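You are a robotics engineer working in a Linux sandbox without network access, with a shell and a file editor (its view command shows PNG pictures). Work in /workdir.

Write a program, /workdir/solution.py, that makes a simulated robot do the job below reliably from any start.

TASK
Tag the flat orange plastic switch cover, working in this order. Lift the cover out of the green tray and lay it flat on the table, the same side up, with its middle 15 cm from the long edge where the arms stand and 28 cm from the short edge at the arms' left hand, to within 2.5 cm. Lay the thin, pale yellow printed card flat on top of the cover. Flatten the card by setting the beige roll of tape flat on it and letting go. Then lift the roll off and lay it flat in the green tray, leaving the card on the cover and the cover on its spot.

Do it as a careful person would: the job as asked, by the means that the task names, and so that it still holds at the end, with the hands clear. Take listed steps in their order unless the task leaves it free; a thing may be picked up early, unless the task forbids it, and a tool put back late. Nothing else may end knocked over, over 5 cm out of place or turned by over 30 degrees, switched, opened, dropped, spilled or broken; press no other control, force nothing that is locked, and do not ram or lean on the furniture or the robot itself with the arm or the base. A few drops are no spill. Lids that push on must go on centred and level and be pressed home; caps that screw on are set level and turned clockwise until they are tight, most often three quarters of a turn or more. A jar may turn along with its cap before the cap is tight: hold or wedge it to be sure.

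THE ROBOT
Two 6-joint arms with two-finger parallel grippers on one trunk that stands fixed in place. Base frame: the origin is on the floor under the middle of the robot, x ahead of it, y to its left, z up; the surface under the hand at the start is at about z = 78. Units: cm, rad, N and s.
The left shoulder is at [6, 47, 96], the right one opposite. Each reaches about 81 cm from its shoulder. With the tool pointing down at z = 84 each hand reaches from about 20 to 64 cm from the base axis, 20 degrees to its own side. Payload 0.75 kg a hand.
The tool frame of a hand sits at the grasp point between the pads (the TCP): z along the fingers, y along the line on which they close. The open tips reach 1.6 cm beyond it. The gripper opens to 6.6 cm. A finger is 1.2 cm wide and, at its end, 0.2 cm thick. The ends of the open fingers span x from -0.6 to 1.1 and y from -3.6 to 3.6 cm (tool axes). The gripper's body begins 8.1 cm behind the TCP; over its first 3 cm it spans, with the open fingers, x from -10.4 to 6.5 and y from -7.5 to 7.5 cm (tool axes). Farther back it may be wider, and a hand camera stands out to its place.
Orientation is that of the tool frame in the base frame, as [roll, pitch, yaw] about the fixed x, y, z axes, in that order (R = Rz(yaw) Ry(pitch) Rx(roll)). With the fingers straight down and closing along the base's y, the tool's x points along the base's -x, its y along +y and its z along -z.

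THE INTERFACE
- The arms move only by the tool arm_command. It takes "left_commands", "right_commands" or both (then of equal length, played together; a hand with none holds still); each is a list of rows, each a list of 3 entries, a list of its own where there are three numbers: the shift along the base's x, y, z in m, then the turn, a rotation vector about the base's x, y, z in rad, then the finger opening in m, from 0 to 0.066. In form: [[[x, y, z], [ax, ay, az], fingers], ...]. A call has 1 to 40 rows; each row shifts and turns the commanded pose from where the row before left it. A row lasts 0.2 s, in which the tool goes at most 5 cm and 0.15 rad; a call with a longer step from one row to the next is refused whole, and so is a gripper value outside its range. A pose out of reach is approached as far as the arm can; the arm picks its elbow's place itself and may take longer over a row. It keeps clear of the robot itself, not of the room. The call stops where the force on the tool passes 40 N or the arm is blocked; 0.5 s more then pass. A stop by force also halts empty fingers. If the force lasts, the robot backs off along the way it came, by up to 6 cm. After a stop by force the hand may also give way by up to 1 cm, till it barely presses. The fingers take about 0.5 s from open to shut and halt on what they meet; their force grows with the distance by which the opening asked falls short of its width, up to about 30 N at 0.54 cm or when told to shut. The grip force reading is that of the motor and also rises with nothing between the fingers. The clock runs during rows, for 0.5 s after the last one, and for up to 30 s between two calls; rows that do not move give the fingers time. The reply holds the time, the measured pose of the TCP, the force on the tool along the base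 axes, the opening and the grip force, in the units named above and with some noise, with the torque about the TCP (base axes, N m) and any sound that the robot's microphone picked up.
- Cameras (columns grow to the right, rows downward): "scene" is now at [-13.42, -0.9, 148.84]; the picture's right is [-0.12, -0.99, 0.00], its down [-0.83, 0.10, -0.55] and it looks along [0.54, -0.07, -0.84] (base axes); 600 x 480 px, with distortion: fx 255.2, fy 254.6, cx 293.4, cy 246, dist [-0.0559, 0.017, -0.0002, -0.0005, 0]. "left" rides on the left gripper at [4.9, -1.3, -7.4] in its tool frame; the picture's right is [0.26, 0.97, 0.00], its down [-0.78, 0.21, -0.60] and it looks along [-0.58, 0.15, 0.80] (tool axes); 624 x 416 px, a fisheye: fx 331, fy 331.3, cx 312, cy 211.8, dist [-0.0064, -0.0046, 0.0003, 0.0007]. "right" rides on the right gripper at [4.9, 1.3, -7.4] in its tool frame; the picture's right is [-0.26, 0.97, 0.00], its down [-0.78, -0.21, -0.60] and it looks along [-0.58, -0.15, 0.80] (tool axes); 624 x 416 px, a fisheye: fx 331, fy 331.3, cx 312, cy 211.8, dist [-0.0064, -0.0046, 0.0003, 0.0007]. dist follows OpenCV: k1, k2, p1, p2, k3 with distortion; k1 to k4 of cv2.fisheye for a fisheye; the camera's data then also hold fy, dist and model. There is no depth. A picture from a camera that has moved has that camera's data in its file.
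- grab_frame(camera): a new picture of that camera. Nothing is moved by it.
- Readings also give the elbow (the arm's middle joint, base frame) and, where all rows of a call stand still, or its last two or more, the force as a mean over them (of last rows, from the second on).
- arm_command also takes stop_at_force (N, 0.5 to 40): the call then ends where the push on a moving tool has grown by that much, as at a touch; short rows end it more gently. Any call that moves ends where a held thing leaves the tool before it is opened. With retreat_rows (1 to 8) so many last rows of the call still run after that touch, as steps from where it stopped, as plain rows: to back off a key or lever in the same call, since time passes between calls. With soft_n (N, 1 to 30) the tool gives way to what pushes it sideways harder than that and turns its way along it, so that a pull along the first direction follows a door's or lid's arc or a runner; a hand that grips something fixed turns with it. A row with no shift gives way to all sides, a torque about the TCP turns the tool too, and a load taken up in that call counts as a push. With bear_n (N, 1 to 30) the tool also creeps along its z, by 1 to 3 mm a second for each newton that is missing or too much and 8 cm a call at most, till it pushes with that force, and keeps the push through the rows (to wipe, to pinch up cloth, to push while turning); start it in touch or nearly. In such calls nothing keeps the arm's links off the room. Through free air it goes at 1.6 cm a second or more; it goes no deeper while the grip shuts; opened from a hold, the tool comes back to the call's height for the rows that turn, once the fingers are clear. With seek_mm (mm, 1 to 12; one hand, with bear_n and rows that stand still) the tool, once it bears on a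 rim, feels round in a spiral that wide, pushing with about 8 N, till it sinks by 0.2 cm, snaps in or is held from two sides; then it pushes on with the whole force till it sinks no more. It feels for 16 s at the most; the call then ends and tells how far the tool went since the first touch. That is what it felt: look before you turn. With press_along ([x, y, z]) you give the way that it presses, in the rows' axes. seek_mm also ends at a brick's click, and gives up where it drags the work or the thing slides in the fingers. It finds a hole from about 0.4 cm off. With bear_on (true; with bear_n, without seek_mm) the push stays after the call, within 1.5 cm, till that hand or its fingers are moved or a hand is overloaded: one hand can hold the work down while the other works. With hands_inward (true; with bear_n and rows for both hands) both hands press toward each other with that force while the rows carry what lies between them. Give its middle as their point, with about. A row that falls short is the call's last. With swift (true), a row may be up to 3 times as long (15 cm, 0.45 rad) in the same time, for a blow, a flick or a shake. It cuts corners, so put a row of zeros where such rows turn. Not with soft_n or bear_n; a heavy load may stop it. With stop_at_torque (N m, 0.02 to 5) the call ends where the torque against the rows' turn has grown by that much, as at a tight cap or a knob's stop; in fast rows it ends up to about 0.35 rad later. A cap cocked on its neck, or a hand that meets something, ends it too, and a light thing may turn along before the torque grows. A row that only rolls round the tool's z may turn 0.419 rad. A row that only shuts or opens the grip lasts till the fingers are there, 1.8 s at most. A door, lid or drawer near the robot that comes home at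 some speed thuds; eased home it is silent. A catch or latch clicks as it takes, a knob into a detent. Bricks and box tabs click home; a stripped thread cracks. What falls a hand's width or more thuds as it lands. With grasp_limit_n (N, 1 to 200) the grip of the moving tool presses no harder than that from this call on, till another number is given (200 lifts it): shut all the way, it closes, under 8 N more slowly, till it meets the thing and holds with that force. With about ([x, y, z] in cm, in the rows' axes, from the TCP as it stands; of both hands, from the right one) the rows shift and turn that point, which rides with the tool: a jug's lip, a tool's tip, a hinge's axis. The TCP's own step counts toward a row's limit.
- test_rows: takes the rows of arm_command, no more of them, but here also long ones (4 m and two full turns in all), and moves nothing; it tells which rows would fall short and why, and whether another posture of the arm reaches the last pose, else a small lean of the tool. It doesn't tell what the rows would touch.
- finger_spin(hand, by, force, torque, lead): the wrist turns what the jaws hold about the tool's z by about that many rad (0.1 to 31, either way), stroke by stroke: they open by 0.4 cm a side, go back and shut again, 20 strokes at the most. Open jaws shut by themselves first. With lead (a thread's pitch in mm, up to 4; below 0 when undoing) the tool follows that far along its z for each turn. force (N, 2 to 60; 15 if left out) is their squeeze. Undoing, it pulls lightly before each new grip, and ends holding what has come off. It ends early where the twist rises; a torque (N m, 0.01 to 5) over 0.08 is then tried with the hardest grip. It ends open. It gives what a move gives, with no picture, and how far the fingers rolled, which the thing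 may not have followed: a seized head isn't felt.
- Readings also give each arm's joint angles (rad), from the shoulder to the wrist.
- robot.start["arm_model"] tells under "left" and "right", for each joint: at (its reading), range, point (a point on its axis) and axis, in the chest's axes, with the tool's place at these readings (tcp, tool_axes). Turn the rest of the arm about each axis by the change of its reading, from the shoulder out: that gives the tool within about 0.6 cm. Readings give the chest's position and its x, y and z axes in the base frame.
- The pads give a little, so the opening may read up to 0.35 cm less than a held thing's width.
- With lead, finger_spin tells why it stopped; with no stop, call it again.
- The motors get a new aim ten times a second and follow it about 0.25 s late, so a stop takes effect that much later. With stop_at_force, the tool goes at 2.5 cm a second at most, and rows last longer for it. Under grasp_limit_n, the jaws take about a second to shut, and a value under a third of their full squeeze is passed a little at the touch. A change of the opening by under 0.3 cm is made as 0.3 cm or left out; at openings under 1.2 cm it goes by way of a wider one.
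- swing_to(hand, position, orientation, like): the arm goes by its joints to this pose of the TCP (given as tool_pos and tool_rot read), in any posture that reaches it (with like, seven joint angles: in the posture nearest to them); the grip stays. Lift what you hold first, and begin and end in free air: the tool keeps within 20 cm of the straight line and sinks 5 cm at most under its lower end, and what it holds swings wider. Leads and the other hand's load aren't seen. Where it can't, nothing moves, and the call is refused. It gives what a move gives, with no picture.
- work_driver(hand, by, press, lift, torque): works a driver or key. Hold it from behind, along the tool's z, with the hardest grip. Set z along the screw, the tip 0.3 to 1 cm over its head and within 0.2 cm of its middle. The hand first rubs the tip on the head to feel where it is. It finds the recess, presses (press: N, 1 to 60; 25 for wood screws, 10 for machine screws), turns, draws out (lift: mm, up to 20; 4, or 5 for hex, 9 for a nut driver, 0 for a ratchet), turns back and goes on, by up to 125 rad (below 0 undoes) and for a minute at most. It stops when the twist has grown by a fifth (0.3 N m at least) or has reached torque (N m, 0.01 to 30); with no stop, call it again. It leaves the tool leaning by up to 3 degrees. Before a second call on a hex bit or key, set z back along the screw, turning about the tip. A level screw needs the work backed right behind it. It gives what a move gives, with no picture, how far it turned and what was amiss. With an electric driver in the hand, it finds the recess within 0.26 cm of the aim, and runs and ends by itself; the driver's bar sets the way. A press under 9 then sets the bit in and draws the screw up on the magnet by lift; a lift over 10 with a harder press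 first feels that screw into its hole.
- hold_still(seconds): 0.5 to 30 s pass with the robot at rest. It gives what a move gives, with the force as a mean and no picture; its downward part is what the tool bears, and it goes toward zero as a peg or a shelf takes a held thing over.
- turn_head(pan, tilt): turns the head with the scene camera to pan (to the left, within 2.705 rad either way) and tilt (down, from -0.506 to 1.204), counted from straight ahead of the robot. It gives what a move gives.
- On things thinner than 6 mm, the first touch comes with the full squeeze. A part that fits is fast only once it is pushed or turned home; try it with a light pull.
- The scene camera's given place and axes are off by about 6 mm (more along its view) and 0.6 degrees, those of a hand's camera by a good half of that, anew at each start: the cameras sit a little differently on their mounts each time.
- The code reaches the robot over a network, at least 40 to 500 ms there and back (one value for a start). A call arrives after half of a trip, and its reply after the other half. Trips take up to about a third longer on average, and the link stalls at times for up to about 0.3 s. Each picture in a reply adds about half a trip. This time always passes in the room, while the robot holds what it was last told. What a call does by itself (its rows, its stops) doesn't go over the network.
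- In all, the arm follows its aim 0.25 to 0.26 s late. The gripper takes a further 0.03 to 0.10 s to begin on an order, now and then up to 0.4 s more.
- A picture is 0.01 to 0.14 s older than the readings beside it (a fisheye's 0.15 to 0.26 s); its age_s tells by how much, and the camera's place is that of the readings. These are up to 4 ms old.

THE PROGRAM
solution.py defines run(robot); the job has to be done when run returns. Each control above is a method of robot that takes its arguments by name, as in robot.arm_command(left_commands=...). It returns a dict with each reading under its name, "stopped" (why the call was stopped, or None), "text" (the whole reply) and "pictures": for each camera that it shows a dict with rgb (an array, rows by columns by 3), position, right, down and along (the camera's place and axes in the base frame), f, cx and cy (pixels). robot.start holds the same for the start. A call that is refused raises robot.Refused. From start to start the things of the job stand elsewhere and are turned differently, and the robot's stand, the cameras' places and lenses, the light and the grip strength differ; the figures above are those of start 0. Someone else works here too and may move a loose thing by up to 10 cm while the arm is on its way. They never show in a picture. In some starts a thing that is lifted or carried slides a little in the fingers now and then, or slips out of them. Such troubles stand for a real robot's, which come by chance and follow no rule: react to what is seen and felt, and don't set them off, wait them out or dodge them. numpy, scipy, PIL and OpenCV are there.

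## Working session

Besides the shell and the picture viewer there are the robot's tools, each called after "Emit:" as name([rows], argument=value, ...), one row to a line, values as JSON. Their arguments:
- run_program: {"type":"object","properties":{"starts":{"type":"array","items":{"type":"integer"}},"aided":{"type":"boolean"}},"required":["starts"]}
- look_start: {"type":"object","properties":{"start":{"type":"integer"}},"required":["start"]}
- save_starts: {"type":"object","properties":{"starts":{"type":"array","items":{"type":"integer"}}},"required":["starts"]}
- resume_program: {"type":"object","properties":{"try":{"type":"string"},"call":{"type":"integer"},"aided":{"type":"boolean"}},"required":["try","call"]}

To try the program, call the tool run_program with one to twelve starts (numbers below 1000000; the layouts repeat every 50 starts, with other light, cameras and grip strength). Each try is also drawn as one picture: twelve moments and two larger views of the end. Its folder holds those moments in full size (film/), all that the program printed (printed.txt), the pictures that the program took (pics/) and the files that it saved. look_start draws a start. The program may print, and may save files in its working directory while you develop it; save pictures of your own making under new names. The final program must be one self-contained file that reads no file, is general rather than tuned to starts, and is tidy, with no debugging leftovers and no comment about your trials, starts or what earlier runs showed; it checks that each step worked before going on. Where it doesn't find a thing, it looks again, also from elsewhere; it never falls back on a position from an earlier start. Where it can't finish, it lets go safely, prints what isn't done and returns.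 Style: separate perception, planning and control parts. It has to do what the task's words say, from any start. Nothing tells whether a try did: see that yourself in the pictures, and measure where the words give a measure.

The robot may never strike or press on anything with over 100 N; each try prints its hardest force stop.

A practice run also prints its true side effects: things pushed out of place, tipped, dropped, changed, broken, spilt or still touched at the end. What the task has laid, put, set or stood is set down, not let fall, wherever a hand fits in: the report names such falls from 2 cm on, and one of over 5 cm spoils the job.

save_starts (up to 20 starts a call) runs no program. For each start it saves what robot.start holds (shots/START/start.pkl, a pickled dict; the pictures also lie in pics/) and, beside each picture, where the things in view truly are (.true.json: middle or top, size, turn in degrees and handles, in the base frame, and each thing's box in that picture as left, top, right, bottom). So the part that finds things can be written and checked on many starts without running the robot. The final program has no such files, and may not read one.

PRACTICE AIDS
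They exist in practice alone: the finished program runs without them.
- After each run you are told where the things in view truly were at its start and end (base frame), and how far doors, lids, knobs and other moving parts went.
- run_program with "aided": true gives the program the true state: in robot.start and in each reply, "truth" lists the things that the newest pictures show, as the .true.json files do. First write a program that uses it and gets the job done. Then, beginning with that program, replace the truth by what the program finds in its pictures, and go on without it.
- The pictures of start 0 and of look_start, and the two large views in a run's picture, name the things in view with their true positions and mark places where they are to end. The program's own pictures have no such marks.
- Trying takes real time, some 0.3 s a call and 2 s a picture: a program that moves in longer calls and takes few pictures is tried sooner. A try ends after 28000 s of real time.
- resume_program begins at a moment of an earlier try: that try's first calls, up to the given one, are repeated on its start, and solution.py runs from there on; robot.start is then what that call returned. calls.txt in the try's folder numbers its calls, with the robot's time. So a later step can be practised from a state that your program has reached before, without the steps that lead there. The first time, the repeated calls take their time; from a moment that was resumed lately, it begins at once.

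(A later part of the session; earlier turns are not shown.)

```bash
cd /workdir && cat src/27_card.py src/30_arm.py
```

```text
def tipped(pose, pivot, azimuth, angle):
    """A pose turned about a level axis through a pivot, so that what pointed toward azimuth dips by an angle."""
    swing = turn(angle * heading(azimuth + np.pi / 2))
    return Pose(pivot + swing @ (pose.position - pivot), swing @ pose.axes)


def azimuth_of(pose):
    """Which way a pose's z axis points, seen from above."""
    return float(np.arctan2(pose.axes[1, 2], pose.axes[0, 2]))


def card_grips(card, azimuth):
    """Tool poses (in the card's frame) that hold the card by its faces with a level hand pointing toward azimuth."""
    forward = heading(azimuth - card.yaw)
    axes = tool_axes(azimuth - card.yaw, np.pi / 2, -np.pi / 2)
    for aside in np.arange(-5.0, 5.1, 1.0):
        line = aside * axes[:, 0] + np.arange(-8.0, 0.0, 0.05)[:, None] * forward
        on_card = line[CARD.side_distance(line) < 0.0]
        if len(on_card):
            depth = -CARD.side_distance(on_card[0] + CARD_OVERLAP * forward)
            if depth > 0.9:
                cost = 0.05 * aside ** 2 + 1.5 * (CARD_OVERLAP - depth)
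                yield Choice(cost, at_finger(on_card[0], axes, CARD_OVERLAP))


def under_card(held, opening):
    """The pose of a hand that has opened this wide with its lower finger where it was in the held pose."""
    return held.shifted(-held.axes[:, 1] * opening / 2)


def near_edge(tool):
    """Where the edge of a held card crosses the fingers."""
    return tool.place([np.mean(FINGER_X), 0.0, TIP - CARD_OVERLAP])


@dataclass
class Pinch:
    """The open hand around the card's overhang, the shut hand with the card's far end on the table, and the grip."""
    opened: Pose
    shut: Pose
    grip: Pose
    dip: float


def pinch_choices(planner, scene, azimuths, dips=np.radians([8, 14, 20])):
    """For each azimuth, the cheapest way to take the overhanging card by its faces."""
    card = scene.poses[CARD]
    around = Surroundings(scene, without=[CARD])
    for azimuth in azimuths:
        choices = []
        for grip in card_grips(card, azimuth):
            level = card @ grip.pose
            room = scene.corner.local(level.place([[x, 0.0, TIP] for x in FINGER_X]))[:, 1].min()
            length = np.max((card.place(CARD.corners) - near_edge(level)) @ heading(azimuth))
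            for dip in dips if room > 0.4 else ():
                dipped = tipped(level, near_edge(level), azimuth, dip)
                opened = under_card(dipped, FULL_OPENING).raised(-1.2)
                shut = opened.raised(max(0.0, length * np.sin(dip) - 2.2))
                cost = (grip.cost + 8.0 * dip ** 2 + 0.1 * length + 2.0 * np.exp(-room / 0.5)
                        + planner.cost(opened, FULL_OPENING, around, WRIST_UP))
                if cost < np.inf:
                    choices.append(Choice(cost, then=Pinch(opened, shut, grip.pose, dip)))
        if choices:
            yield cheapest(choices)


def card_viewpoint(planner, scene, tool, margin):
    """A level tool pose, moved along the table's edge until the hand's camera sees all of the card with a margin."""
    corners = scene.poses[CARD].place(CARD.corners)
    for step in range(9):
        aside = tool.shifted(-step * scene.corner.axes[:, 0])
        if planner.posture(aside, WRIST_UP) is None:
            return tool.shifted(-max(step - 1, 0) * scene.corner.axes[:, 0])
        if aside.local(corners)[:, 0].max() < CAMERA_X - margin:
            break
    return aside


@dataclass
class Laying:
    """The card's final pose, the grip, and the way down: the card pivots on the cover while the hand's dip grows."""
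    card: Pose
    grip: Pose
    azimuth: float
    reach: float        # from the card's near edge to the pivot
    tilt: float         # of the card and the hand when the card first touches
    dip: float          # of the hand when it lets go

    @property
    def touch(self):
        return self.reach * np.sin(self.tilt)

    def tool(self, height, opening=None):
        """The tool pose when the card's near edge is so high over the cover; it levers shut fingers a little apart."""
        level = self.card @ self.grip
        tilt = np.arcsin(min(height, self.touch) / self.reach)
        dip = np.interp(height, [CARD_RELEASE, self.touch], [self.dip, self.tilt])
        shift = height * UP + self.reach * (1.0 - np.cos(tilt)) * heading(self.azimuth)
        opening = CARD_OVERLAP * np.sin(dip - tilt) if opening is None else opening
        return under_card(tipped(level, near_edge(level), self.azimuth, dip).shifted(shift), opening)

    def viewpoint(self):
        """The tool pose from which the hand's camera sees the whole cover below the held card."""
        axes = self.tool(0.0).axes
        return Pose(self.card.position - axes @ [-0.5, 6.5, 10.5], axes)

    def stations(self):
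        """Tool poses along the way, with the fingers' opening at each."""
        lowered = self.tool(0.0, FULL_OPENING)
        return [(self.viewpoint(), 0.0), (self.tool(self.touch), 0.0), (self.tool(CARD_RELEASE), 0.0),
                (lowered, FULL_OPENING), (lowered.shifted(-2.0 * heading(self.azimuth)), FULL_OPENING)]


def pivot_reach(cover, card, edge, azimuth):
    """How far from its near edge a laid card last lies on the cover, and how far it stands out beyond that."""
    corners = card.place(CARD.corners)
    outlines = (points[:, :2].astype(np.float32) for points in (corners, cover.place(COVER.rim(0.0))))
    shared = cv2.intersectConvexConvex(*outlines)[1][:, 0]
    reach = np.max((shared - edge[:2]) @ heading(azimuth)[:2])
    return reach, np.max((corners - edge) @ heading(azimuth)) - reach


def plan_laying(planner, scene, grip, azimuths=np.radians(np.arange(-150, 61, 7.5))):
    """The cheapest way to lay the held card on the cover: far end first, with the lower finger ending beside it."""
    cover = scene.poses[COVER]
    around = Surroundings(scene, without=[CARD], close=[COVER])
    others = Surroundings(scene, without=[CARD, COVER])
    choices = []
    for azimuth in azimuths:
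        centred = Pose.flat(*scene.top(COVER), azimuth - azimuth_of(grip))
        for offset in np.arange(0.0, 2.1, 0.2):
            card = centred.shifted(-offset * heading(azimuth))
            if COVER.side_distance(cover.local((card @ grip).place([[x, 0.0, TIP] for x in FINGER_X]))).min() > 0.3:
                break
        if others.from_things(card.place(CARD.skeleton)).min() < -0.3:
            continue
        reach, beyond = pivot_reach(cover, card, near_edge(card @ grip), azimuth)
        for tilt, dip in np.radians([(22, 32), (22, 38), (27, 32), (27, 38), (32, 38)]):
            laying = Laying(card, grip, azimuth, reach, tilt, dip)
            if beyond * np.sin(tilt) < COVER.height - 0.4 and laying.touch > CARD_RELEASE + 0.8:
                cost = max(planner.cost(pose, opening, around, WRIST_UP) for pose, opening in laying.stations())
                wedging = 30.0 * max(0.0, tilt - 0.48)      # a steep card can make the cover shoot out from under it
                choices.append(Choice(cost + 5.0 * dip ** 2 + wedging + offset + 0.5 * beyond
                                      + 2.0 * np.sin(card.yaw - cover.yaw) ** 2, then=laying))
    return cheapest(choices)


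def plan_pinch(planner, scene, azimuths=np.radians(np.arange(-110, -19, 7.5))):
    """The cheapest way to take the overhanging card, counting what laying it down will then cost."""
    best = Choice(np.inf)
    for pinch in sorted(pinch_choices(planner, scene, azimuths), key=lambda choice: choice.cost):
        cost = pinch.cost + plan_laying(planner, scene, pinch.then.grip).cost
        best = min(best, Choice(cost, then=pinch.then), key=lambda choice: choice.cost)
    return best


def overhang_goal(scene):
    """The y (in the corner's frame) at which the card's middle should lie to be taken."""
    card = scene.corner.inverse() @ scene.poses[CARD]
    reach = card.place(CARD.corners)[:, 1].max() - card.position[1]
    return min(-CARD_INSIDE, CARD_OVERHANG - reach)


@dataclass
class Stroke:
    """One arm's shut fingertips, with these tool axes, start at a point (from a thing's top) and go by a shift."""
    side: str
    axes: np.ndarray
    point: np.ndarray
    shift: np.ndarray


def finger_choices(planner, point):
    """Tool axes with which to work at a point with the shut fingertips, after a look at it."""
    toward = point - planner.model.shoulder
    for aside, tilt, roll in product((0.0, -0.5, 0.5), np.radians([10, 22, 34, 46]), np.radians([0, -45, -90, 45, 90])):
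        axes = tool_axes(np.arctan2(toward[1], toward[0]) + aside, tilt, roll)
        if planner.posture(viewpoint(axes, point)) is not None:
            yield Choice(4.0 * tilt ** 3 + 0.5 * abs(aside), then=axes)


def plan_slide(planners, scene, shape, point, shift):
    """The cheapest way to press on a thing at a point (from the middle of its top) and slide it by a shift."""
    around = Surroundings(scene, without=[shape], close=[COVER, CARD])
    start = scene.top(shape) + point
    choices = []
    for planner in planners:
        for hand in finger_choices(planner, scene.top(shape)):
            tool = at_finger(start + 0.8 * UP, hand.then)
            cost = max(planner.cost(tool.shifted(share * shift), 0.0, around) for share in (0.0, 0.5, 1.0))
            choices.append(Choice(0.5 * (hand.cost + cost), then=Stroke(planner.side, hand.then, point, shift)))
    return cheapest(choices)


def plan_withdrawal(planners, scene):
    """The stroke that slides the cover out from under a card that leans on it, by a part of it that has no window."""
    card, cover = scene.poses[CARD], scene.poses[COVER]
    around = Surroundings(scene, without=[COVER], close=[CARD])

    def bare(point):
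        return min(CARD.side_distance(card.levelled().local(cover.place(point))), 2.0) - 0.4 * np.linalg.norm(point)

    solid = [[0.0, y, 0.0] for y in np.arange(-2.0, 2.1)] + list(box_points((-4.4, 4.4), (2.2, 2.2), (0.0, 0.0)))
    point = cover.axes @ max((side * np.array(point) for point in solid for side in (-1, 1)), key=bare)
    for length, aside in product(np.arange(3.0, 13.0), (0.0, -0.5, 0.5, -1.0, 1.0)):
        shift = length * about_z(aside) @ unit((cover.position - card.position) * LEVEL)
        moved = cover.shifted(shift).place(COVER.skeleton)
        free = CARD.side_distance(card.levelled().local(moved)).min() > 1.5 and around.from_things(moved).min() > 0.0
        if free and TABLE.side_distance(scene.table.local(moved)).max() < 0.0:
            return plan_slide(planners, scene, COVER, point, shift)
    return Choice(np.inf)


def nudge(planner, scene, axes):
    """The stroke with given tool axes that pushes the card by its edge toward the cover's middle, and its cost."""
    card = scene.poses[CARD]
    missing = (scene.poses[COVER].position - card.position) * LEVEL
    forward = unit(missing)
    around = Surroundings(scene, without=[CARD], close=[COVER])
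    tool = at_finger([*card.position[:2], TABLE_Z + 0.9], axes)
    finger = tool.place(np.vstack([finger_corners(0.0, side, back=0.6) for side in (-1, 1)]))
    back = next(b for b in np.arange(0.0, 12.0, 0.1)
                if CARD.side_distance(card.local(finger - b * forward)).min() > 0.0) + RUN_UP
    costs = [planner.cost(tool.shifted((run - back) * forward), 0.0, around)
             for run in np.arange(0.0, RUN_UP + min(np.linalg.norm(missing), 4.0), 0.25)]
    free = int(np.argmax(np.r_[costs, np.inf] == np.inf))
    if 0.25 * free < RUN_UP + 0.6:
        return Choice(np.inf)
    cost = costs[0] + 0.25 * (len(costs) - free) + 2.0 * abs(axes[:, 1] @ forward) - 2.0 * axes[:, 2] @ forward
    return Choice(cost, then=Stroke(planner.side, axes, tool.place([np.mean(FINGER_X), 0.0, TIP]) - back * forward
                                    - card.position, 0.25 * (free - 1) * forward))


def plan_nudge(planners, scene):
    choices = []
    for planner in planners:
        for hand in finger_choices(planner, scene.poses[CARD].position):
            stroke = nudge(planner, scene, hand.then)
            choices.append(Choice(hand.cost + stroke.cost, then=stroke.then))
    return cheapest(choices)


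def plan_drag(planners, scene):
    """The next straight stroke that slides the card toward a place at the left edge where the left hand can take it."""
    card = scene.poses[CARD]
    start = scene.corner.local(card.position)
    around = Surroundings(scene, without=[CARD])
    present_gap = around.from_things(card.place(CARD.skeleton)).min()
    points = [scene.corner.axes @ [-1.0, -1.5, 0.0], *(CARD.corners * [0.78, 0.64, 0.0] @ card.axes.T)]

    def stroke_to(via):
        """Presses near the card's middle or, if that's out of reach, on a corner that stays over the table."""
        shift = scene.corner.axes @ (via - start)
        strokes = (plan_slide(planners, scene, CARD, point, shift) for point in points
                   if scene.corner.local(card.position + point + shift)[1] < -2.0)
        return next((stroke for stroke in strokes if stroke.cost < np.inf), Choice(np.inf))

    def passable(a, b):
        shifts = (np.linspace(a, b, 12) - start) @ scene.corner.axes.T
        points = (card.place(CARD.skeleton) + shifts[:, None]).reshape(-1, 3)
        return around.from_things(points).min() > min(0.5, present_gap - 0.1)

    best = Choice(np.inf)
    for x in sorted({start[0], *np.arange(10.0, 40.0, 4.0)}, key=lambda x: abs(x - start[0])):
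        goal = np.array([x, overhang_goal(scene), start[2]])
        detours = [start + [dx, dy, 0.0] for dy in (0.0, 5.0, -5.0) for dx in (x - start[0] + np.array([0, 6, -6]))]
        later = scene.with_pose(CARD, card.shifted(scene.corner.axes @ (goal - start)))
        for via in [via for via in [goal] + detours if passable(start, via) and passable(via, goal)][:2]:
            cost = 0.15 * (flat_distance(start, via) + flat_distance(via, goal)) + (0.0 if via is goal else 3.0)
            if flat_distance(start, via) > 0.4 and cost + 7.0 < best.cost:
                cost += plan_pinch(planners[0], later, np.radians([-90, -75, -60, -45, -30])).cost
                stroke = stroke_to(via) if cost < best.cost else Choice(np.inf)
                best = cheapest([best, Choice(cost + stroke.cost, then=stroke.then)])
    return best


def plan_clearing(planners, scene):
    """A free place for the roll, away from the card, from its way to the left edge and from the cover's spot."""
    others = Surroundings(scene, without=[ROLL])

    def room(position):
        gap = others.from_things(position + ROLL.skeleton + 0.3 * UP).min()
        moved = flat_distance(position, scene.poses[ROLL].position)
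        return min(gap + 6.0, flat_distance(position, scene.spot) - 5.0, moved)

    places = [scene.corner.place([x, y, 0.0]) for x, y in product((7.0, 28.0, 34.0), np.arange(-7.0, -50.0, -7.0))]
    return next((position for position in sorted(places, key=room, reverse=True)[:8]
                 if room(position) > 7.0 and plan_transfer(planners, scene, ROLL, position) is not None), None)



# ======================================================================================================
# Control
# ======================================================================================================

BACKLASH = np.array([0.001, 0.019, 0.007, 0.002, 0.004, 0.002])     # by how much each joint trails its command
PARKED = np.array([-0.05, -0.35, 1.75, 0.0, 1.3, 0.0])
STRETCHED = {wrist: np.array([-0.05, -0.15, 1.75, 0.0, 0.4 * wrist, 0.0]) for wrist in (WRIST_DOWN, WRIST_UP)}
SOFT_GRIP, FULL_GRIP = 2.0, 200.0                                   # limits of the grip's force, in N
PRESS = {"bear_n": 2.5, "press_along": [0.0, 0.0, -1.0]}


class Setback(Exception):
    """A step didn't go as planned."""


class Blocked(Setback):
    """No way to do a step was found."""


class Arm:
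    """Moves one arm in closed loop and takes pictures with its camera."""

    def __init__(self, robot, side):
        self.robot, self.side = robot, side
        self.planner = ArmPlanner(robot.start, side)
        self.model = self.planner.model
        self.reply = robot.start
        self.opening = FULL_OPENING
        self.slack = np.zeros(6)        # on which side of its play each joint rests, from -1 to 1
        self.mount = camera_offset(View(robot.start["pictures"][side]), self.reading, self.width)

    @property
    def reading(self):
        return Pose(np.array(self.reply[f"{self.side}_tool_pos"], float),
                    Rotation.from_euler("xyz", self.reply[f"{self.side}_tool_rot"]).as_matrix())

    @property
    def pose(self):
        return self.planner.bias.true(self.reading)

    @property
    def joints(self):
        return np.delete(np.array(self.reply[f"{self.side}_joint angles"], float), 2)

    @property
    def wrist(self):
        return WRIST_DOWN if self.joints[4] > 0 else WRIST_UP

    @property
    def width(self):
        return float(self.reply[f"{self.side}_gripper_width"])

    def apparent(self, pose):
        return self.planner.bias.apparent(self.reading, pose)

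    def view(self, load=None):
        """A picture from the hand, with the fingers and a load (points in the tool frame) marked as hidden."""
        picture = self.robot.grab_frame(camera=self.side)["pictures"][self.side]
        if self.mount is None and self.width > FULL_OPENING - 0.2:
            self.mount = camera_offset(View(picture), self.reading, self.width)
        view = View(picture, 0.0 if self.mount is None else self.reading.axes @ self.mount)
        hide_fingers(view, self.reading, self.width)
        if load is not None:
            view.hide(silhouette(view, self.reading.place(load)), margin=7)
        return view

    def send(self, rows, **options):
        """Plays rows of shift (cm), turn and opening (cm). Tells whether they ran to their end."""
        rows = [[(np.asarray(shift, float) / 100).tolist(), np.asarray(swing, float).tolist(),
                 float(np.clip(opening / 100, 0.0, 0.066))] for shift, swing, opening in rows]
        for first in range(0, len(rows), 40):
            self.reply = self.robot.arm_command(**{f"{self.side}_commands": rows[first:first + 40]}, **options)
            if self.reply["stopped"]:
                return False
        return True

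    def rest(self, rows=1):
        return [(np.zeros(3), np.zeros(3), self.opening)] * rows

    def grip(self, opening, force=FULL_GRIP):
        self.opening = opening
        self.send(self.rest(3), grasp_limit_n=force)

    def follow(self, path, speed=2.0, openings=None, **options):
        """Goes through joint angles at a speed (cm a row), aiming ahead of each joint by its backlash."""
        path = np.vstack([self.joints, path])
        openings = np.full(len(path), self.opening) if openings is None else np.r_[openings[0], openings]
        slacks = [self.slack]
        for step in np.diff(path, axis=0):
            slacks.append(np.clip(slacks[-1] + step / 0.004, -1.0, 1.0))
        aims = path + BACKLASH * slacks
        poses = [self.model.forward(aim) for aim in aims]
        efforts = [max(np.linalg.norm(b.position - a.position) / speed,
                       np.linalg.norm(turn_vector(b.axes @ a.axes.T)) / 0.12, abs(change) / 0.8, 1e-6)
                   for a, b, change in zip(poses, poses[1:], np.diff(openings))]
        run = np.r_[0.0, np.cumsum(efforts)]
        stations = np.linspace(0.0, run[-1], 1 + int(np.ceil(run[-1])))
        table = np.column_stack([np.interp(stations, run, column) for column in np.c_[aims, openings].T])
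        poses = [self.model.forward(row[:6]) for row in table]
        self.opening = float(openings[-1])
        finished = self.send([(b.position - a.position, turn_vector(b.axes @ a.axes.T), opening)
                              for a, b, opening in zip(poses, poses[1:], table[1:, 6])] + self.rest(), **options)
        measured = np.clip((aims[-1] - self.joints) / BACKLASH, -1.0, 1.0)
        self.slack = np.where(np.abs(self.joints - path[0]) > 0.05, slacks[-1], measured)
        if not finished:
            raise Setback(f"the {self.side} arm was stopped: {self.reply['stopped']}")

    def glide(self, *poses, speed=2.0, openings=None):
        """Goes in straight lines through tool poses, with the given opening reached at each."""
        openings = [self.opening] * len(poses) if openings is None else openings
        path, widths = [], []
        for a, b, before, after in zip((self.pose, *poses), poses, (self.opening, *openings), openings):
            length = max(np.linalg.norm(b.position - a.position), 15.0 * np.linalg.norm(turn_vector(b.axes @ a.axes.T)))
            for share in np.linspace(0.0, 1.0, 2 + int(length / 0.4))[1:]:
                path.append(self.planner.posture(a.toward(b, share), self.wrist))
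                widths.append(before + share * (after - before))
        if any(joints is None for joints in path):
            raise Setback(f"a place is out of the {self.side} arm's reach")
        self.follow(path, speed, widths)

    def settle(self, goal, tolerance=0.3, across=0.3, speed=2.0):
        """Goes to a pose and corrects until it's within a tolerance, and within another along the closing line."""
        stalls = 0
        for _ in range(6):
            before = self.pose.position
            self.glide(goal, speed=speed)
            error = goal.position - self.pose.position
            if np.linalg.norm(error) < tolerance and abs(error @ goal.axes[:, 1]) < across:
                break
            stalls += np.linalg.norm(self.pose.position - before) < 0.1 and np.linalg.norm(error) > 0.5
            if stalls == 2:
                self.glide(self.pose.shifted(-2.0 * unit(error)), speed=1.0)
                raise Setback(f"the {self.side} hand is held up by something")

    def rise(self, height):
        """Goes up, drawing the hand in toward the shoulder where the arm would otherwise be too short."""
        inward = unit((self.model.shoulder - self.pose.position) * LEVEL)
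        goals = [self.pose.raised(height).shifted(share * height * inward) for share in (0.0, 0.2, 0.5, 1.0)]
        self.glide(next((goal for goal in goals if self.planner.posture(goal, self.wrist) is not None), goals[0]))

    def swing(self, joints, around):
        self.follow(self.planner.swing(self.joints, joints, self.opening, around)[1:], speed=4.0)

    def park(self, around):
        parked = PARKED if self.wrist == WRIST_DOWN else STRETCHED[WRIST_UP]
        if np.abs(self.joints - parked).max() > 0.2:
            self.swing(parked, around)

    def bend_wrist(self, wrist, around):
        """Takes the wrist through its straight posture, high up where there's room."""
        for _ in range(3):
            if wrist == self.wrist:
                return
            self.swing(STRETCHED[-wrist], around)
            goal = self.model.forward(STRETCHED[wrist])
            try:
                self.reply = self.robot.swing_to(hand=self.side, position=goal.position.tolist(),
                                                 orientation=Rotation.from_matrix(goal.axes).as_euler("xyz").tolist(),
                                                 like=np.insert(STRETCHED[wrist], 2, 0.0).tolist())
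            except self.robot.Refused:
                self.follow([STRETCHED[wrist]])
        if wrist != self.wrist:
            raise Setback(f"the {self.side} wrist can't be bent the other way")

    def swing_to(self, pose, around, wrist=WRIST_DOWN):
        """Goes by the joints to a pose."""
        if np.linalg.norm(turn_vector(pose.axes @ self.pose.axes.T)) > 0.5:
            self.planner.bias = NO_BIAS
        joints = self.planner.posture(pose, wrist)
        if joints is None:
            raise Setback(f"a place is out of the {self.side} arm's reach")
        self.bend_wrist(wrist, around)
        self.swing(joints, around)

    def touch_down(self):
        """Sinks until the hand bears lightly on something."""
        for rows in (10, 5, 5, 5, 5):
            before = self.pose.position[2]
            self.send(self.rest(rows), **PRESS)
            self.slack[1] = 1.0
            if before - self.pose.position[2] < 0.15:
                return

    def rub(self, shift):
        """Moves the fingertips by a level shift while they bear on what's under them, and ends without side strain."""
        start, asked = self.pose.position, np.zeros(3)
        for share in (0.9, 0.8, 0.8, 0.8, 0.8):
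            missing = (start + shift - self.pose.position) * LEVEL
            if np.linalg.norm(missing) < 0.25:
                break
            count = 1 + int(np.linalg.norm(missing) / 0.5)
            self.send([(share * missing / count, np.zeros(3), self.opening)] * count + self.rest(), **PRESS)
            asked += share * missing
        strain = (start + asked - self.pose.position) * LEVEL
        count = 1 + int(np.linalg.norm(strain))
        self.send([(-strain / count, np.zeros(3), self.opening)] * count)
```

```bash
cd /workdir && cat src/40_job.py
```

```text
HEAD_POSES = ((0.05, 0.95), (0.3, 0.85), (-0.2, 1.05), (0.15, 1.15))    # pan and tilt for a survey, tried in turn
UNSEEN = Scene(Pose.flat(30.0, 40.0, TABLE_Z), {})  # before the first survey: a table top to keep the hands above
CLEARANCE = {COVER: 2.5, CARD: 2.0, ROLL: 3.8}      # kept around a carried thing, which may slide in the fingers
USUAL_DISAGREEMENT = {WRIST_DOWN: 3.3, WRIST_UP: 5.5}               # between the head's camera and a hand's, at most
STEPS = ("lay the cover on its spot", "lay the card flat on the cover", "flatten the card with the roll",
         "lay the roll in the tray")
MOST_ACTIONS = 30
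MOST_FAILURES_IN_A_ROW = 8


@dataclass
class Load:
    """A held thing and its pose in the tool frame."""
    shape: Shape
    pose: Pose
    source: tuple = None    # for the card: the hand's readings where it was taken, open and shut

    @property
    def points(self):
        return self.pose.place(self.shape.skeleton)


class Handler:
    """Looks at the things and handles them. Each action begins from a fresh survey and is judged by the next one."""

    def __init__(self, robot):
        self.robot = robot
        self.arms = {side: Arm(robot, side) for side in ("left", "right")}
        self.planners = [arm.planner for arm in self.arms.values()]
        self.surveyed = None    # the scene as the head saw it last
        self.scene = UNSEEN     # the same, corrected by what the hands see
        self.arm = None         # the arm that is down at the table
        self.load = None
        self.dropped = set()    # things that were last let go in another way than by setting them down

    @property
    def disagreement(self):
        """By how much the working hand sees the scene shifted against the head."""
        return self.scene.corner.position - self.surveyed.corner.position

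    def around(self, **choice):
        return Surroundings(self.scene, **choice)

    # Looking

    def park(self, but=None):
        for arm in self.arms.values():
            if arm is not but:
                arm.park(self.around())
        self.arm = but

    def survey(self):
        """Takes the arms out of the way and looks at the table from the head."""
        self.park()
        for pan, tilt in HEAD_POSES:
            self.robot.turn_head(pan=pan, tilt=tilt)
            scene = read_scene(self.robot.grab_frame(camera="scene")["pictures"]["scene"], self.surveyed)
            if scene is not None:
                self.surveyed = self.scene = scene
                return scene
        raise Setback("not all things were found on the table")

    def glance(self):
        """A picture from the head, with the working hand marked as hidden."""
        view = View(self.robot.grab_frame(camera="scene")["pictures"]["scene"])
        hide_room(view, self.surveyed.corner)
        hide_walls(view, self.surveyed.poses[TRAY])
        tool = self.arm.pose.shifted(-self.disagreement)
        for part in (*HAND_PARTS, *(finger_corners(self.arm.width, side, back=-6.0) for side in (-1, 1))):
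            view.hide(silhouette(view, tool.place(part)))
        return view

    def check_unmoved(self, shape):
        """Checks that a thing lies where it was surveyed: from the head or, if that can't see it, from the hand."""
        pose = self.surveyed.poses[shape]
        seen = inspect(self.glance(), shape, pose, FROM_HEAD, visible=0.5) if pose.tilt < LEANING_TILT else None
        if seen is None:
            moved = np.linalg.norm(self.disagreement) > USUAL_DISAGREEMENT[self.arm.wrist]
        else:
            moved = flat_distance(seen.position, pose.position) > 1.2
        if moved:
            raise Setback(f"the {shape.name} has been moved")

    def hand_view(self, shape):
        """A picture from the working hand, with what may stand before a thing marked as hidden."""
        arm, scene = self.arm, self.scene
        view = arm.view(self.load and 1.05 * self.load.points)
        if scene.support(shape, scene.poses[shape].position)[0] is TRAY:
            hide_walls(view, arm.apparent(scene.poses[TRAY]))
        if shape is COVER and scene.overlaps(CARD, COVER):
            view.hide(silhouette(view, arm.apparent(scene.poses[CARD]).place(1.2 * CARD.corners)))
        if shape is CARD and scene.apart(ROLL, CARD) < 12.0:
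            view.hide(silhouette(view, arm.apparent(scene.poses[ROLL]).place(1.2 * ROLL.corners)))
        return view

    def look(self, shape, doubt):
        """Sees a thing from the hand. A small shift is the cameras' disagreement and moves the whole scene with it."""
        arm, before = self.arm, self.scene.poses[shape]
        support, floor = self.scene.support(shape, before.position)
        sight = self.hand_view(shape), arm.reading, arm.planner.bias, shape, doubt
        ways = [lambda: locate_level(*sight, at_height(before.levelled(), floor)),
                lambda: locate_leaning(*sight, before, floor if support is TRAY else TABLE_Z)]
        first, second = ways if before.tilt < LEANING_TILT else ways[::-1]
        found = first() or second()
        if found is None:
            raise Setback(f"the {arm.side} hand doesn't see the {shape.name} where it was")
        pose, arm.planner.bias = found
        shift = (pose.position - before.position) * LEVEL
        self.scene = self.scene.shifted(shift if pose.tilt < 0.01 else 0.0).with_pose(shape, pose)

    def approach(self, side, pose, shape, wrist=WRIST_DOWN):
        """Brings an open hand to a pose and has a first look at a thing from there."""
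        arm = self.arms[side]
        self.park(but=arm)
        arm.grip(FULL_OPENING)
        arm.planner.shunned.append(pose.axes)
        arm.swing_to(pose, self.around(), wrist)
        self.look(shape, FIRST_LOOK if wrist == WRIST_DOWN else FIRST_LOOK_WRIST_UP)
        self.check_unmoved(shape)
        return arm

    # The cover and the roll

    def holds(self):
        shape = self.load.shape
        thickness = {COVER: COVER.width, ROLL: (ROLL.width - ROLL.hollow.width) / 2, CARD: 0.0}[shape]
        return self.arm.opening == 0.0 and thickness - 0.7 < self.arm.width < min(thickness + 1.5, FULL_OPENING - 0.15)

    def check_hold(self):
        if not self.holds():
            raise Setback(f"the {self.load.shape.name} isn't in the {self.arm.side} hand")

    def pick(self, shape, grip):
        """Takes the thing that the hand has just looked at."""
        arm = self.arm

        def grasp(back=0.0):
            tool = self.scene.poses[shape] @ grip
            return tool.shifted(-back * tool.axes[:, 2])

        above = (shape.height - grip.place([0.0, 0.0, TIP])[2] + 1.0) / -grip.axes[2, 2]
        arm.glide(grasp(above + 3.0), openings=[grip_opening(shape)])
        for _ in range(4):
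            arm.settle(grasp(above), across=0.1)
            self.look(shape, LATER_LOOK)
            if abs(grasp().local(arm.pose.position)[1]) < (0.13 if shape is COVER else 0.4):
                break
        arm.glide(grasp(), speed=1.0)
        if np.linalg.norm(arm.pose.position - grasp().position) > 0.35:
            arm.glide(grasp(), speed=1.0)
        if arm.pose.position[2] - grasp().position[2] > 0.7:
            raise Setback(f"the fingers didn't get down around the {shape.name}")
        arm.grip(0.0)
        held = arm.pose.inverse() @ self.scene.poses[shape]
        self.load = Load(shape, held.shifted([0.0, (grip.inverse().position - held.position)[1], 0.0]))
        self.check_hold()
        self.dropped.add(shape)

    def carry(self, goal):
        """Carries the load in stages to above a tool pose (a function), looking whether it has slid in the fingers."""
        arm, load = self.arm, self.load
        for _ in range(14):
            around = self.around(without=[load.shape], close=[COVER, CARD])
            path = arm.planner.carry(arm.pose, goal(), load.points, around, CLEARANCE[load.shape])
            if path is None:
                break
            stage = path[:1] if path[0].position[2] - arm.pose.position[2] > 1.1 else path[:7]
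            arm.glide(*stage)
            self.check_hold()
            seen = inspect(arm.view(), load.shape, arm.reading @ load.pose, IN_HAND, arm.reading.place([0.0, 0.0, TIP]))
            load.pose = load.pose if seen is None else arm.reading.inverse() @ seen
            if len(stage) == len(path):
                return
        raise Setback(f"no way was found to carry the {load.shape.name}")

    def put(self, leg):
        """Carries the load to a leg's end, corrects its place by what the head sees, and sets it down."""
        arm, load, shape = self.arm, self.load, self.load.shape
        target = self.surveyed.corner.local(leg.place.position)

        def goal():
            around = self.around(without=[shape], close=[COVER, CARD])
            return landing(arm.planner, around, shape, load.pose, leg, self.scene.corner.place(target))

        self.carry(goal)
        believed = arm.pose @ load.pose
        seen = inspect(self.glance(), shape, believed.shifted(-self.disagreement), FROM_HEAD)
        if seen is not None and flat_distance(seen.position, believed.position) < 4.0:
            self.scene = self.surveyed.shifted((believed.position - seen.position) * LEVEL)
        arm.settle(goal().raised(1.2), tolerance=0.5, across=0.5)
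        arm.touch_down()
        self.check_hold()
        self.scene = self.scene.with_pose(shape, Pose(self.scene.corner.place(target), leg.place.axes))
        arm.grip(grip_opening(shape))
        self.load = None
        self.dropped.discard(shape)
        arm.glide(arm.pose.shifted(-7.0 * arm.pose.axes[:, 2]), speed=1.2)

    def bring(self, shape, position, yaw=None):
        """Brings a thing to a position, or to where the other arm can take it on."""
        for _ in range(2):      # a thing that turns out to lean needs another plan
            leg = plan_transfer(self.planners, self.scene, shape, position, yaw)
            if leg is None:
                raise Blocked(f"no way was found to move the {shape.name}")
            self.scene = self.scene.with_pose(shape, leg.pick)
            self.approach(leg.side, viewpoint(leg.pick.axes @ leg.grip.axes, self.scene.top(shape)), shape)
            if abs(self.scene.poses[shape].tilt - leg.pick.tilt) < 0.1:
                break
        self.pick(shape, leg.grip)
        self.put(leg)

    def clear_roll(self):
        position = plan_clearing(self.planners, self.scene)
        if position is None:
            raise Setback("no free place was found for the roll")
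        self.bring(ROLL, position)

    def flatten_card(self):
        self.bring(ROLL, (self.scene.top(COVER) + self.scene.poses[CARD].position) / 2)

    def stow_roll(self):
        self.bring(ROLL, self.scene.poses[TRAY].place([0.0, 0.0, TRAY.floor]))

    def lay_cover(self):
        """Brings the cover to its spot; if need be, first slides it from the tray's wall or the card out of its way."""
        scene = self.scene
        to_middle = (scene.poses[TRAY].position - scene.poses[COVER].position) * LEVEL
        try:
            self.bring(COVER, scene.spot, scene.poses[CARD].yaw + 0.8)
        except Blocked:
            if scene.lies_on(COVER) is TRAY and np.linalg.norm(to_middle) > 1.0:
                self.slide(COVER, plan_slide(self.planners, self.scene, COVER, np.zeros(3), to_middle))
            elif min(flat_distance(scene.poses[CARD].position, scene.spot), scene.apart(CARD, COVER)) < 15.0:
                self.slide(CARD, plan_drag(self.planners, self.scene))
            else:
                raise

    # Sliding and pushing

    def approach_stroke(self, shape, choice):
        """Has a first look at a thing for a planned stroke."""
        if choice.cost == np.inf:
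            raise Blocked(f"no way was found to get at the {shape.name}")
        return self.approach(choice.then.side, viewpoint(choice.then.axes, self.scene.top(shape)), shape)

    def stroke_start(self, shape, stroke):
        return at_finger(self.scene.top(shape) + stroke.point, stroke.axes)

    def slide(self, shape, choice):
        """Presses on a thing and slides it. A card that lies on the cover takes the cover along."""
        arm, stroke = self.approach_stroke(shape, choice), choice.then
        arm.glide(self.stroke_start(shape, stroke).raised(4.5), openings=[0.0])
        arm.glide(self.stroke_start(shape, stroke).raised(1.5))
        arm.touch_down()
        if overlap(self.hand_view(shape), shape, arm.apparent(self.scene.poses[shape])) < 0.7:
            raise Setback(f"the {shape.name} isn't under the {arm.side} hand's fingers")
        arm.rub(stroke.shift)
        arm.rise(6.0)

    def withdraw_cover(self):
        """Slides the cover out from under a card that leans on it."""
        self.slide(COVER, plan_withdrawal(self.planners, self.scene))

    def shift_stack(self):
        """Slides the cover back onto its spot together with the card that lies on it."""
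        scene = self.scene
        point = (scene.top(COVER) - scene.poses[CARD].position) / 2
        shift = (scene.spot - scene.poses[COVER].position) * LEVEL
        self.slide(CARD, plan_slide(self.planners, scene, CARD, point, shift))

    def nudge_card(self):
        """Pushes the card by its edge toward the middle of the cover."""
        choice = plan_nudge(self.planners, self.scene)
        arm = self.approach_stroke(CARD, choice)
        stroke = nudge(arm.planner, self.scene, choice.then.axes).then
        if stroke is None or self.scene.lies_on(CARD) is not COVER:
            raise Setback("the card can't be pushed where it lies")
        start = self.stroke_start(CARD, stroke)
        arm.glide(start.raised(4.5), openings=[0.0])
        arm.settle(start.raised(1.5))
        arm.glide(start, speed=1.0)
        arm.settle(start.shifted(stroke.shift), tolerance=0.4, across=0.4, speed=0.4)
        arm.glide(arm.pose.shifted(-1.5 * unit(stroke.shift)).raised(0.5), speed=0.8)
        arm.glide(arm.pose.shifted(-6.0 * arm.pose.axes[:, 2]))

    # The card

    def take_card(self, pinch):
        """Takes the overhanging card by its faces, in a grip that gives."""
        azimuth = azimuth_of(pinch.opened)
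        forward = heading(azimuth)
        high = card_viewpoint(self.planners[0], self.scene, pinch.opened.shifted(-5.0 * forward).raised(5.0), 4.0)
        arm = self.approach("left", high, CARD, WRIST_UP)

        def replanned():
            choice = cheapest(pinch_choices(arm.planner, self.scene, [azimuth], [pinch.dip]))
            if choice.then is None or self.scene.poses[CARD].tilt > 0.01:
                raise Setback("no way was found to take the card")
            return choice.then

        low = card_viewpoint(arm.planner, self.scene, replanned().opened.shifted(-3.5 * forward), 1.5)
        arm.settle(low, tolerance=0.5, across=0.5)
        self.look(CARD, SECOND_LOOK_WRIST_UP)
        pinch = replanned()
        arm.settle(pinch.opened.shifted(-2.5 * forward), tolerance=0.4, across=0.4)
        arm.settle(pinch.opened, tolerance=0.3, speed=1.0)
        held = pinch.grip.inverse().shifted(arm.pose.local(pinch.opened.position) * [1.0, 0.0, 1.0])
        lift = pinch.shut.position - pinch.opened.position
        self.load = Load(CARD, held, (arm.reading, arm.reading.shifted(lift)))
        arm.glide(arm.pose.shifted(lift), openings=[1.4])
        arm.grip(0.0, SOFT_GRIP)

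    def forget_hand_sight(self):
        """Goes back to the scene as the head saw it, since a hand's errors are others at another place."""
        self.arm.planner.bias = NO_BIAS
        self.scene = self.surveyed

    def carry_card(self, goal):
        arm, around = self.arm, self.around(without=[CARD])
        path = arm.planner.carry(arm.pose, goal, self.load.points, around, CLEARANCE[CARD], WRIST_UP)
        if path is None:
            raise Setback("no way was found to carry the card")
        arm.glide(*path)

    def return_card(self):
        """Puts the held card back on the table's edge, where the lower finger gets out from under it."""
        arm, (opened, shut) = self.arm, self.load.source
        self.forget_hand_sight()
        if flat_distance(arm.pose.position, shut.position) > 1.0:
            self.carry_card(shut.raised(2.0))
            arm.settle(shut.raised(1.0), speed=1.0)
        arm.glide(opened, openings=[FULL_OPENING], speed=0.5)
        self.load = None

    def lay_card(self):
        """Carries the card over the cover, rests its far end there, lowers its near end and lets go."""
        arm, grip = self.arm, self.load.pose.inverse()

        def planned(*azimuths):
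            choice = plan_laying(arm.planner, self.scene, grip, *azimuths)
            if choice.then is None:
                raise Setback("no way was found to lay the card")
            return choice.then

        self.forget_hand_sight()
        laying = planned()
        self.carry_card(laying.viewpoint())
        if inspect(self.glance(), CARD, self.surveyed.poses[CARD], FROM_HEAD_IN_PLACE, visible=0.7) is not None:
            self.load.source = None
            raise Setback("the card has stayed on the table")
        self.look(COVER, FIRST_LOOK_WRIST_UP)
        laying = planned(laying.azimuth + np.radians([0, -7, 7]))
        arm.glide(laying.tool(laying.touch + 2.5))
        arm.settle(laying.tool(laying.touch + 0.3), speed=1.0)
        arm.glide(*map(laying.tool, np.linspace(laying.touch, CARD_RELEASE, 5)), speed=0.4)
        self.load = None
        arm.glide(laying.tool(0.0, FULL_OPENING), openings=[FULL_OPENING], speed=0.4)
        arm.glide(arm.pose.shifted(-3.0 * heading(laying.azimuth)), speed=0.8)
        self.scene = self.scene.with_pose(CARD, laying.card)
        arm.glide(arm.pose.shifted(-2.0 * heading(laying.azimuth)).raised(6.0))

    def move_card(self):
        """Takes the card and lays it on the cover if it stands out far enough; else slides it toward the edge."""
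        pinch, drag = plan_pinch(self.planners[0], self.scene), plan_drag(self.planners, self.scene)
        if pinch.cost < drag.cost + 1.0:
            self.take_card(pinch.then)
            self.lay_card()
        else:
            self.slide(CARD, drag)

    def let_go(self):
        """After a setback: sets down whatever is still held, opens the hand and takes it up."""
        arm = self.arm
        if arm is None:
            return
        if self.load is not None and self.load.source is not None:
            with suppress(Setback):
                self.return_card()
        if self.load is not None and self.holds():
            shape = self.load.shape
            points = np.array([[0.0, 0.0, TIP]]) if shape is CARD else self.load.points
            arm.glide(arm.pose.raised(-arm.planner.descent(arm.pose, points, self.around(without=[shape]))), speed=1.0)
            if shape is not CARD:
                arm.touch_down()
        if self.load is not None:
            arm.grip(min(FULL_OPENING, arm.width + 2.5))
        self.load = None
        if arm.wrist == WRIST_UP:
            arm.settle(arm.pose.shifted(-4.0 * arm.pose.axes[:, 2]), tolerance=1.0, across=1.0, speed=1.0)
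        arm.rise(8.0)


class Job:
    """Decides from each survey what has to be done next."""

    def __init__(self, robot):
        self.handler = Handler(robot)
        self.flattened = False
        self.room_made = 0      # how often the roll has been moved to make room
        self.undone = STEPS

    def next_action(self, scene):
        """Notes which steps aren't done and gives the action that serves the first of them; None when all is done."""
        handler = self.handler
        off_spot = flat_distance(scene.spot, scene.poses[COVER].position)
        laid = scene.overlaps(CARD, COVER)
        weighted = scene.overlaps(ROLL, CARD) or scene.overlaps(ROLL, COVER)
        flat = scene.lies_on(CARD) is COVER and scene.apart(CARD, COVER) < (2.2 if self.flattened or weighted else 1.5)
        if flat and scene.lies_on(ROLL) is COVER and scene.apart(ROLL, CARD) < 2.2 and ROLL not in handler.dropped:
            self.flattened = True
        elif not laid:
            self.flattened = False
        off_walls = -TRAY.hollow.side_distance(scene.poses[TRAY].local(scene.poses[ROLL].position))
        stowed = scene.lies_on(ROLL) is TRAY and off_walls > ROLL.width / 2 - 0.3 and ROLL not in handler.dropped
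        self.undone = [step for step, done in zip(STEPS, (off_spot < 2.5, flat, self.flattened, stowed)) if not done]

        if weighted and not flat:
            return handler.clear_roll
        if not laid:
            return handler.lay_cover if off_spot > 1.3 or COVER in handler.dropped else handler.move_card
        if not flat:
            return handler.nudge_card if scene.lies_on(CARD) is COVER else handler.withdraw_cover
        if off_spot > 1.8 and not weighted:
            return handler.shift_stack
        if not self.flattened:
            return handler.flatten_card
        return None if stowed else handler.stow_roll

    def advance(self):
        """Surveys the table and carries out one action. Tells whether the job is done."""
        action = self.next_action(self.handler.survey())
        if action is None:
            return True
        try:
            action()
        except Blocked:
            if self.handler.scene.lies_on(ROLL) is not TABLE or self.room_made == 2:
                raise
            self.handler.clear_roll()
            self.room_made += 1
        for planner in self.handler.planners:
            planner.shunned.clear()
        return False


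def run(robot):
    job = Job(robot)
    failures = 0
    for _ in range(MOST_ACTIONS):
        try:
            if job.advance():
                print("Done.")
                return
            failures = 0
        except Exception as trouble:        # whatever has gone wrong, nothing may stay in a hand
            print(f"{type(trouble).__name__}: {trouble}")
            failures += 1
            with suppress(Setback, robot.Refused):
                job.handler.let_go()
            if failures == MOST_FAILURES_IN_A_ROW:
                break
    with suppress(Setback, robot.Refused):
        job.handler.park()
    print("Not done: " + ("; ".join(job.undone) or "a last check of the table") + ".")
```

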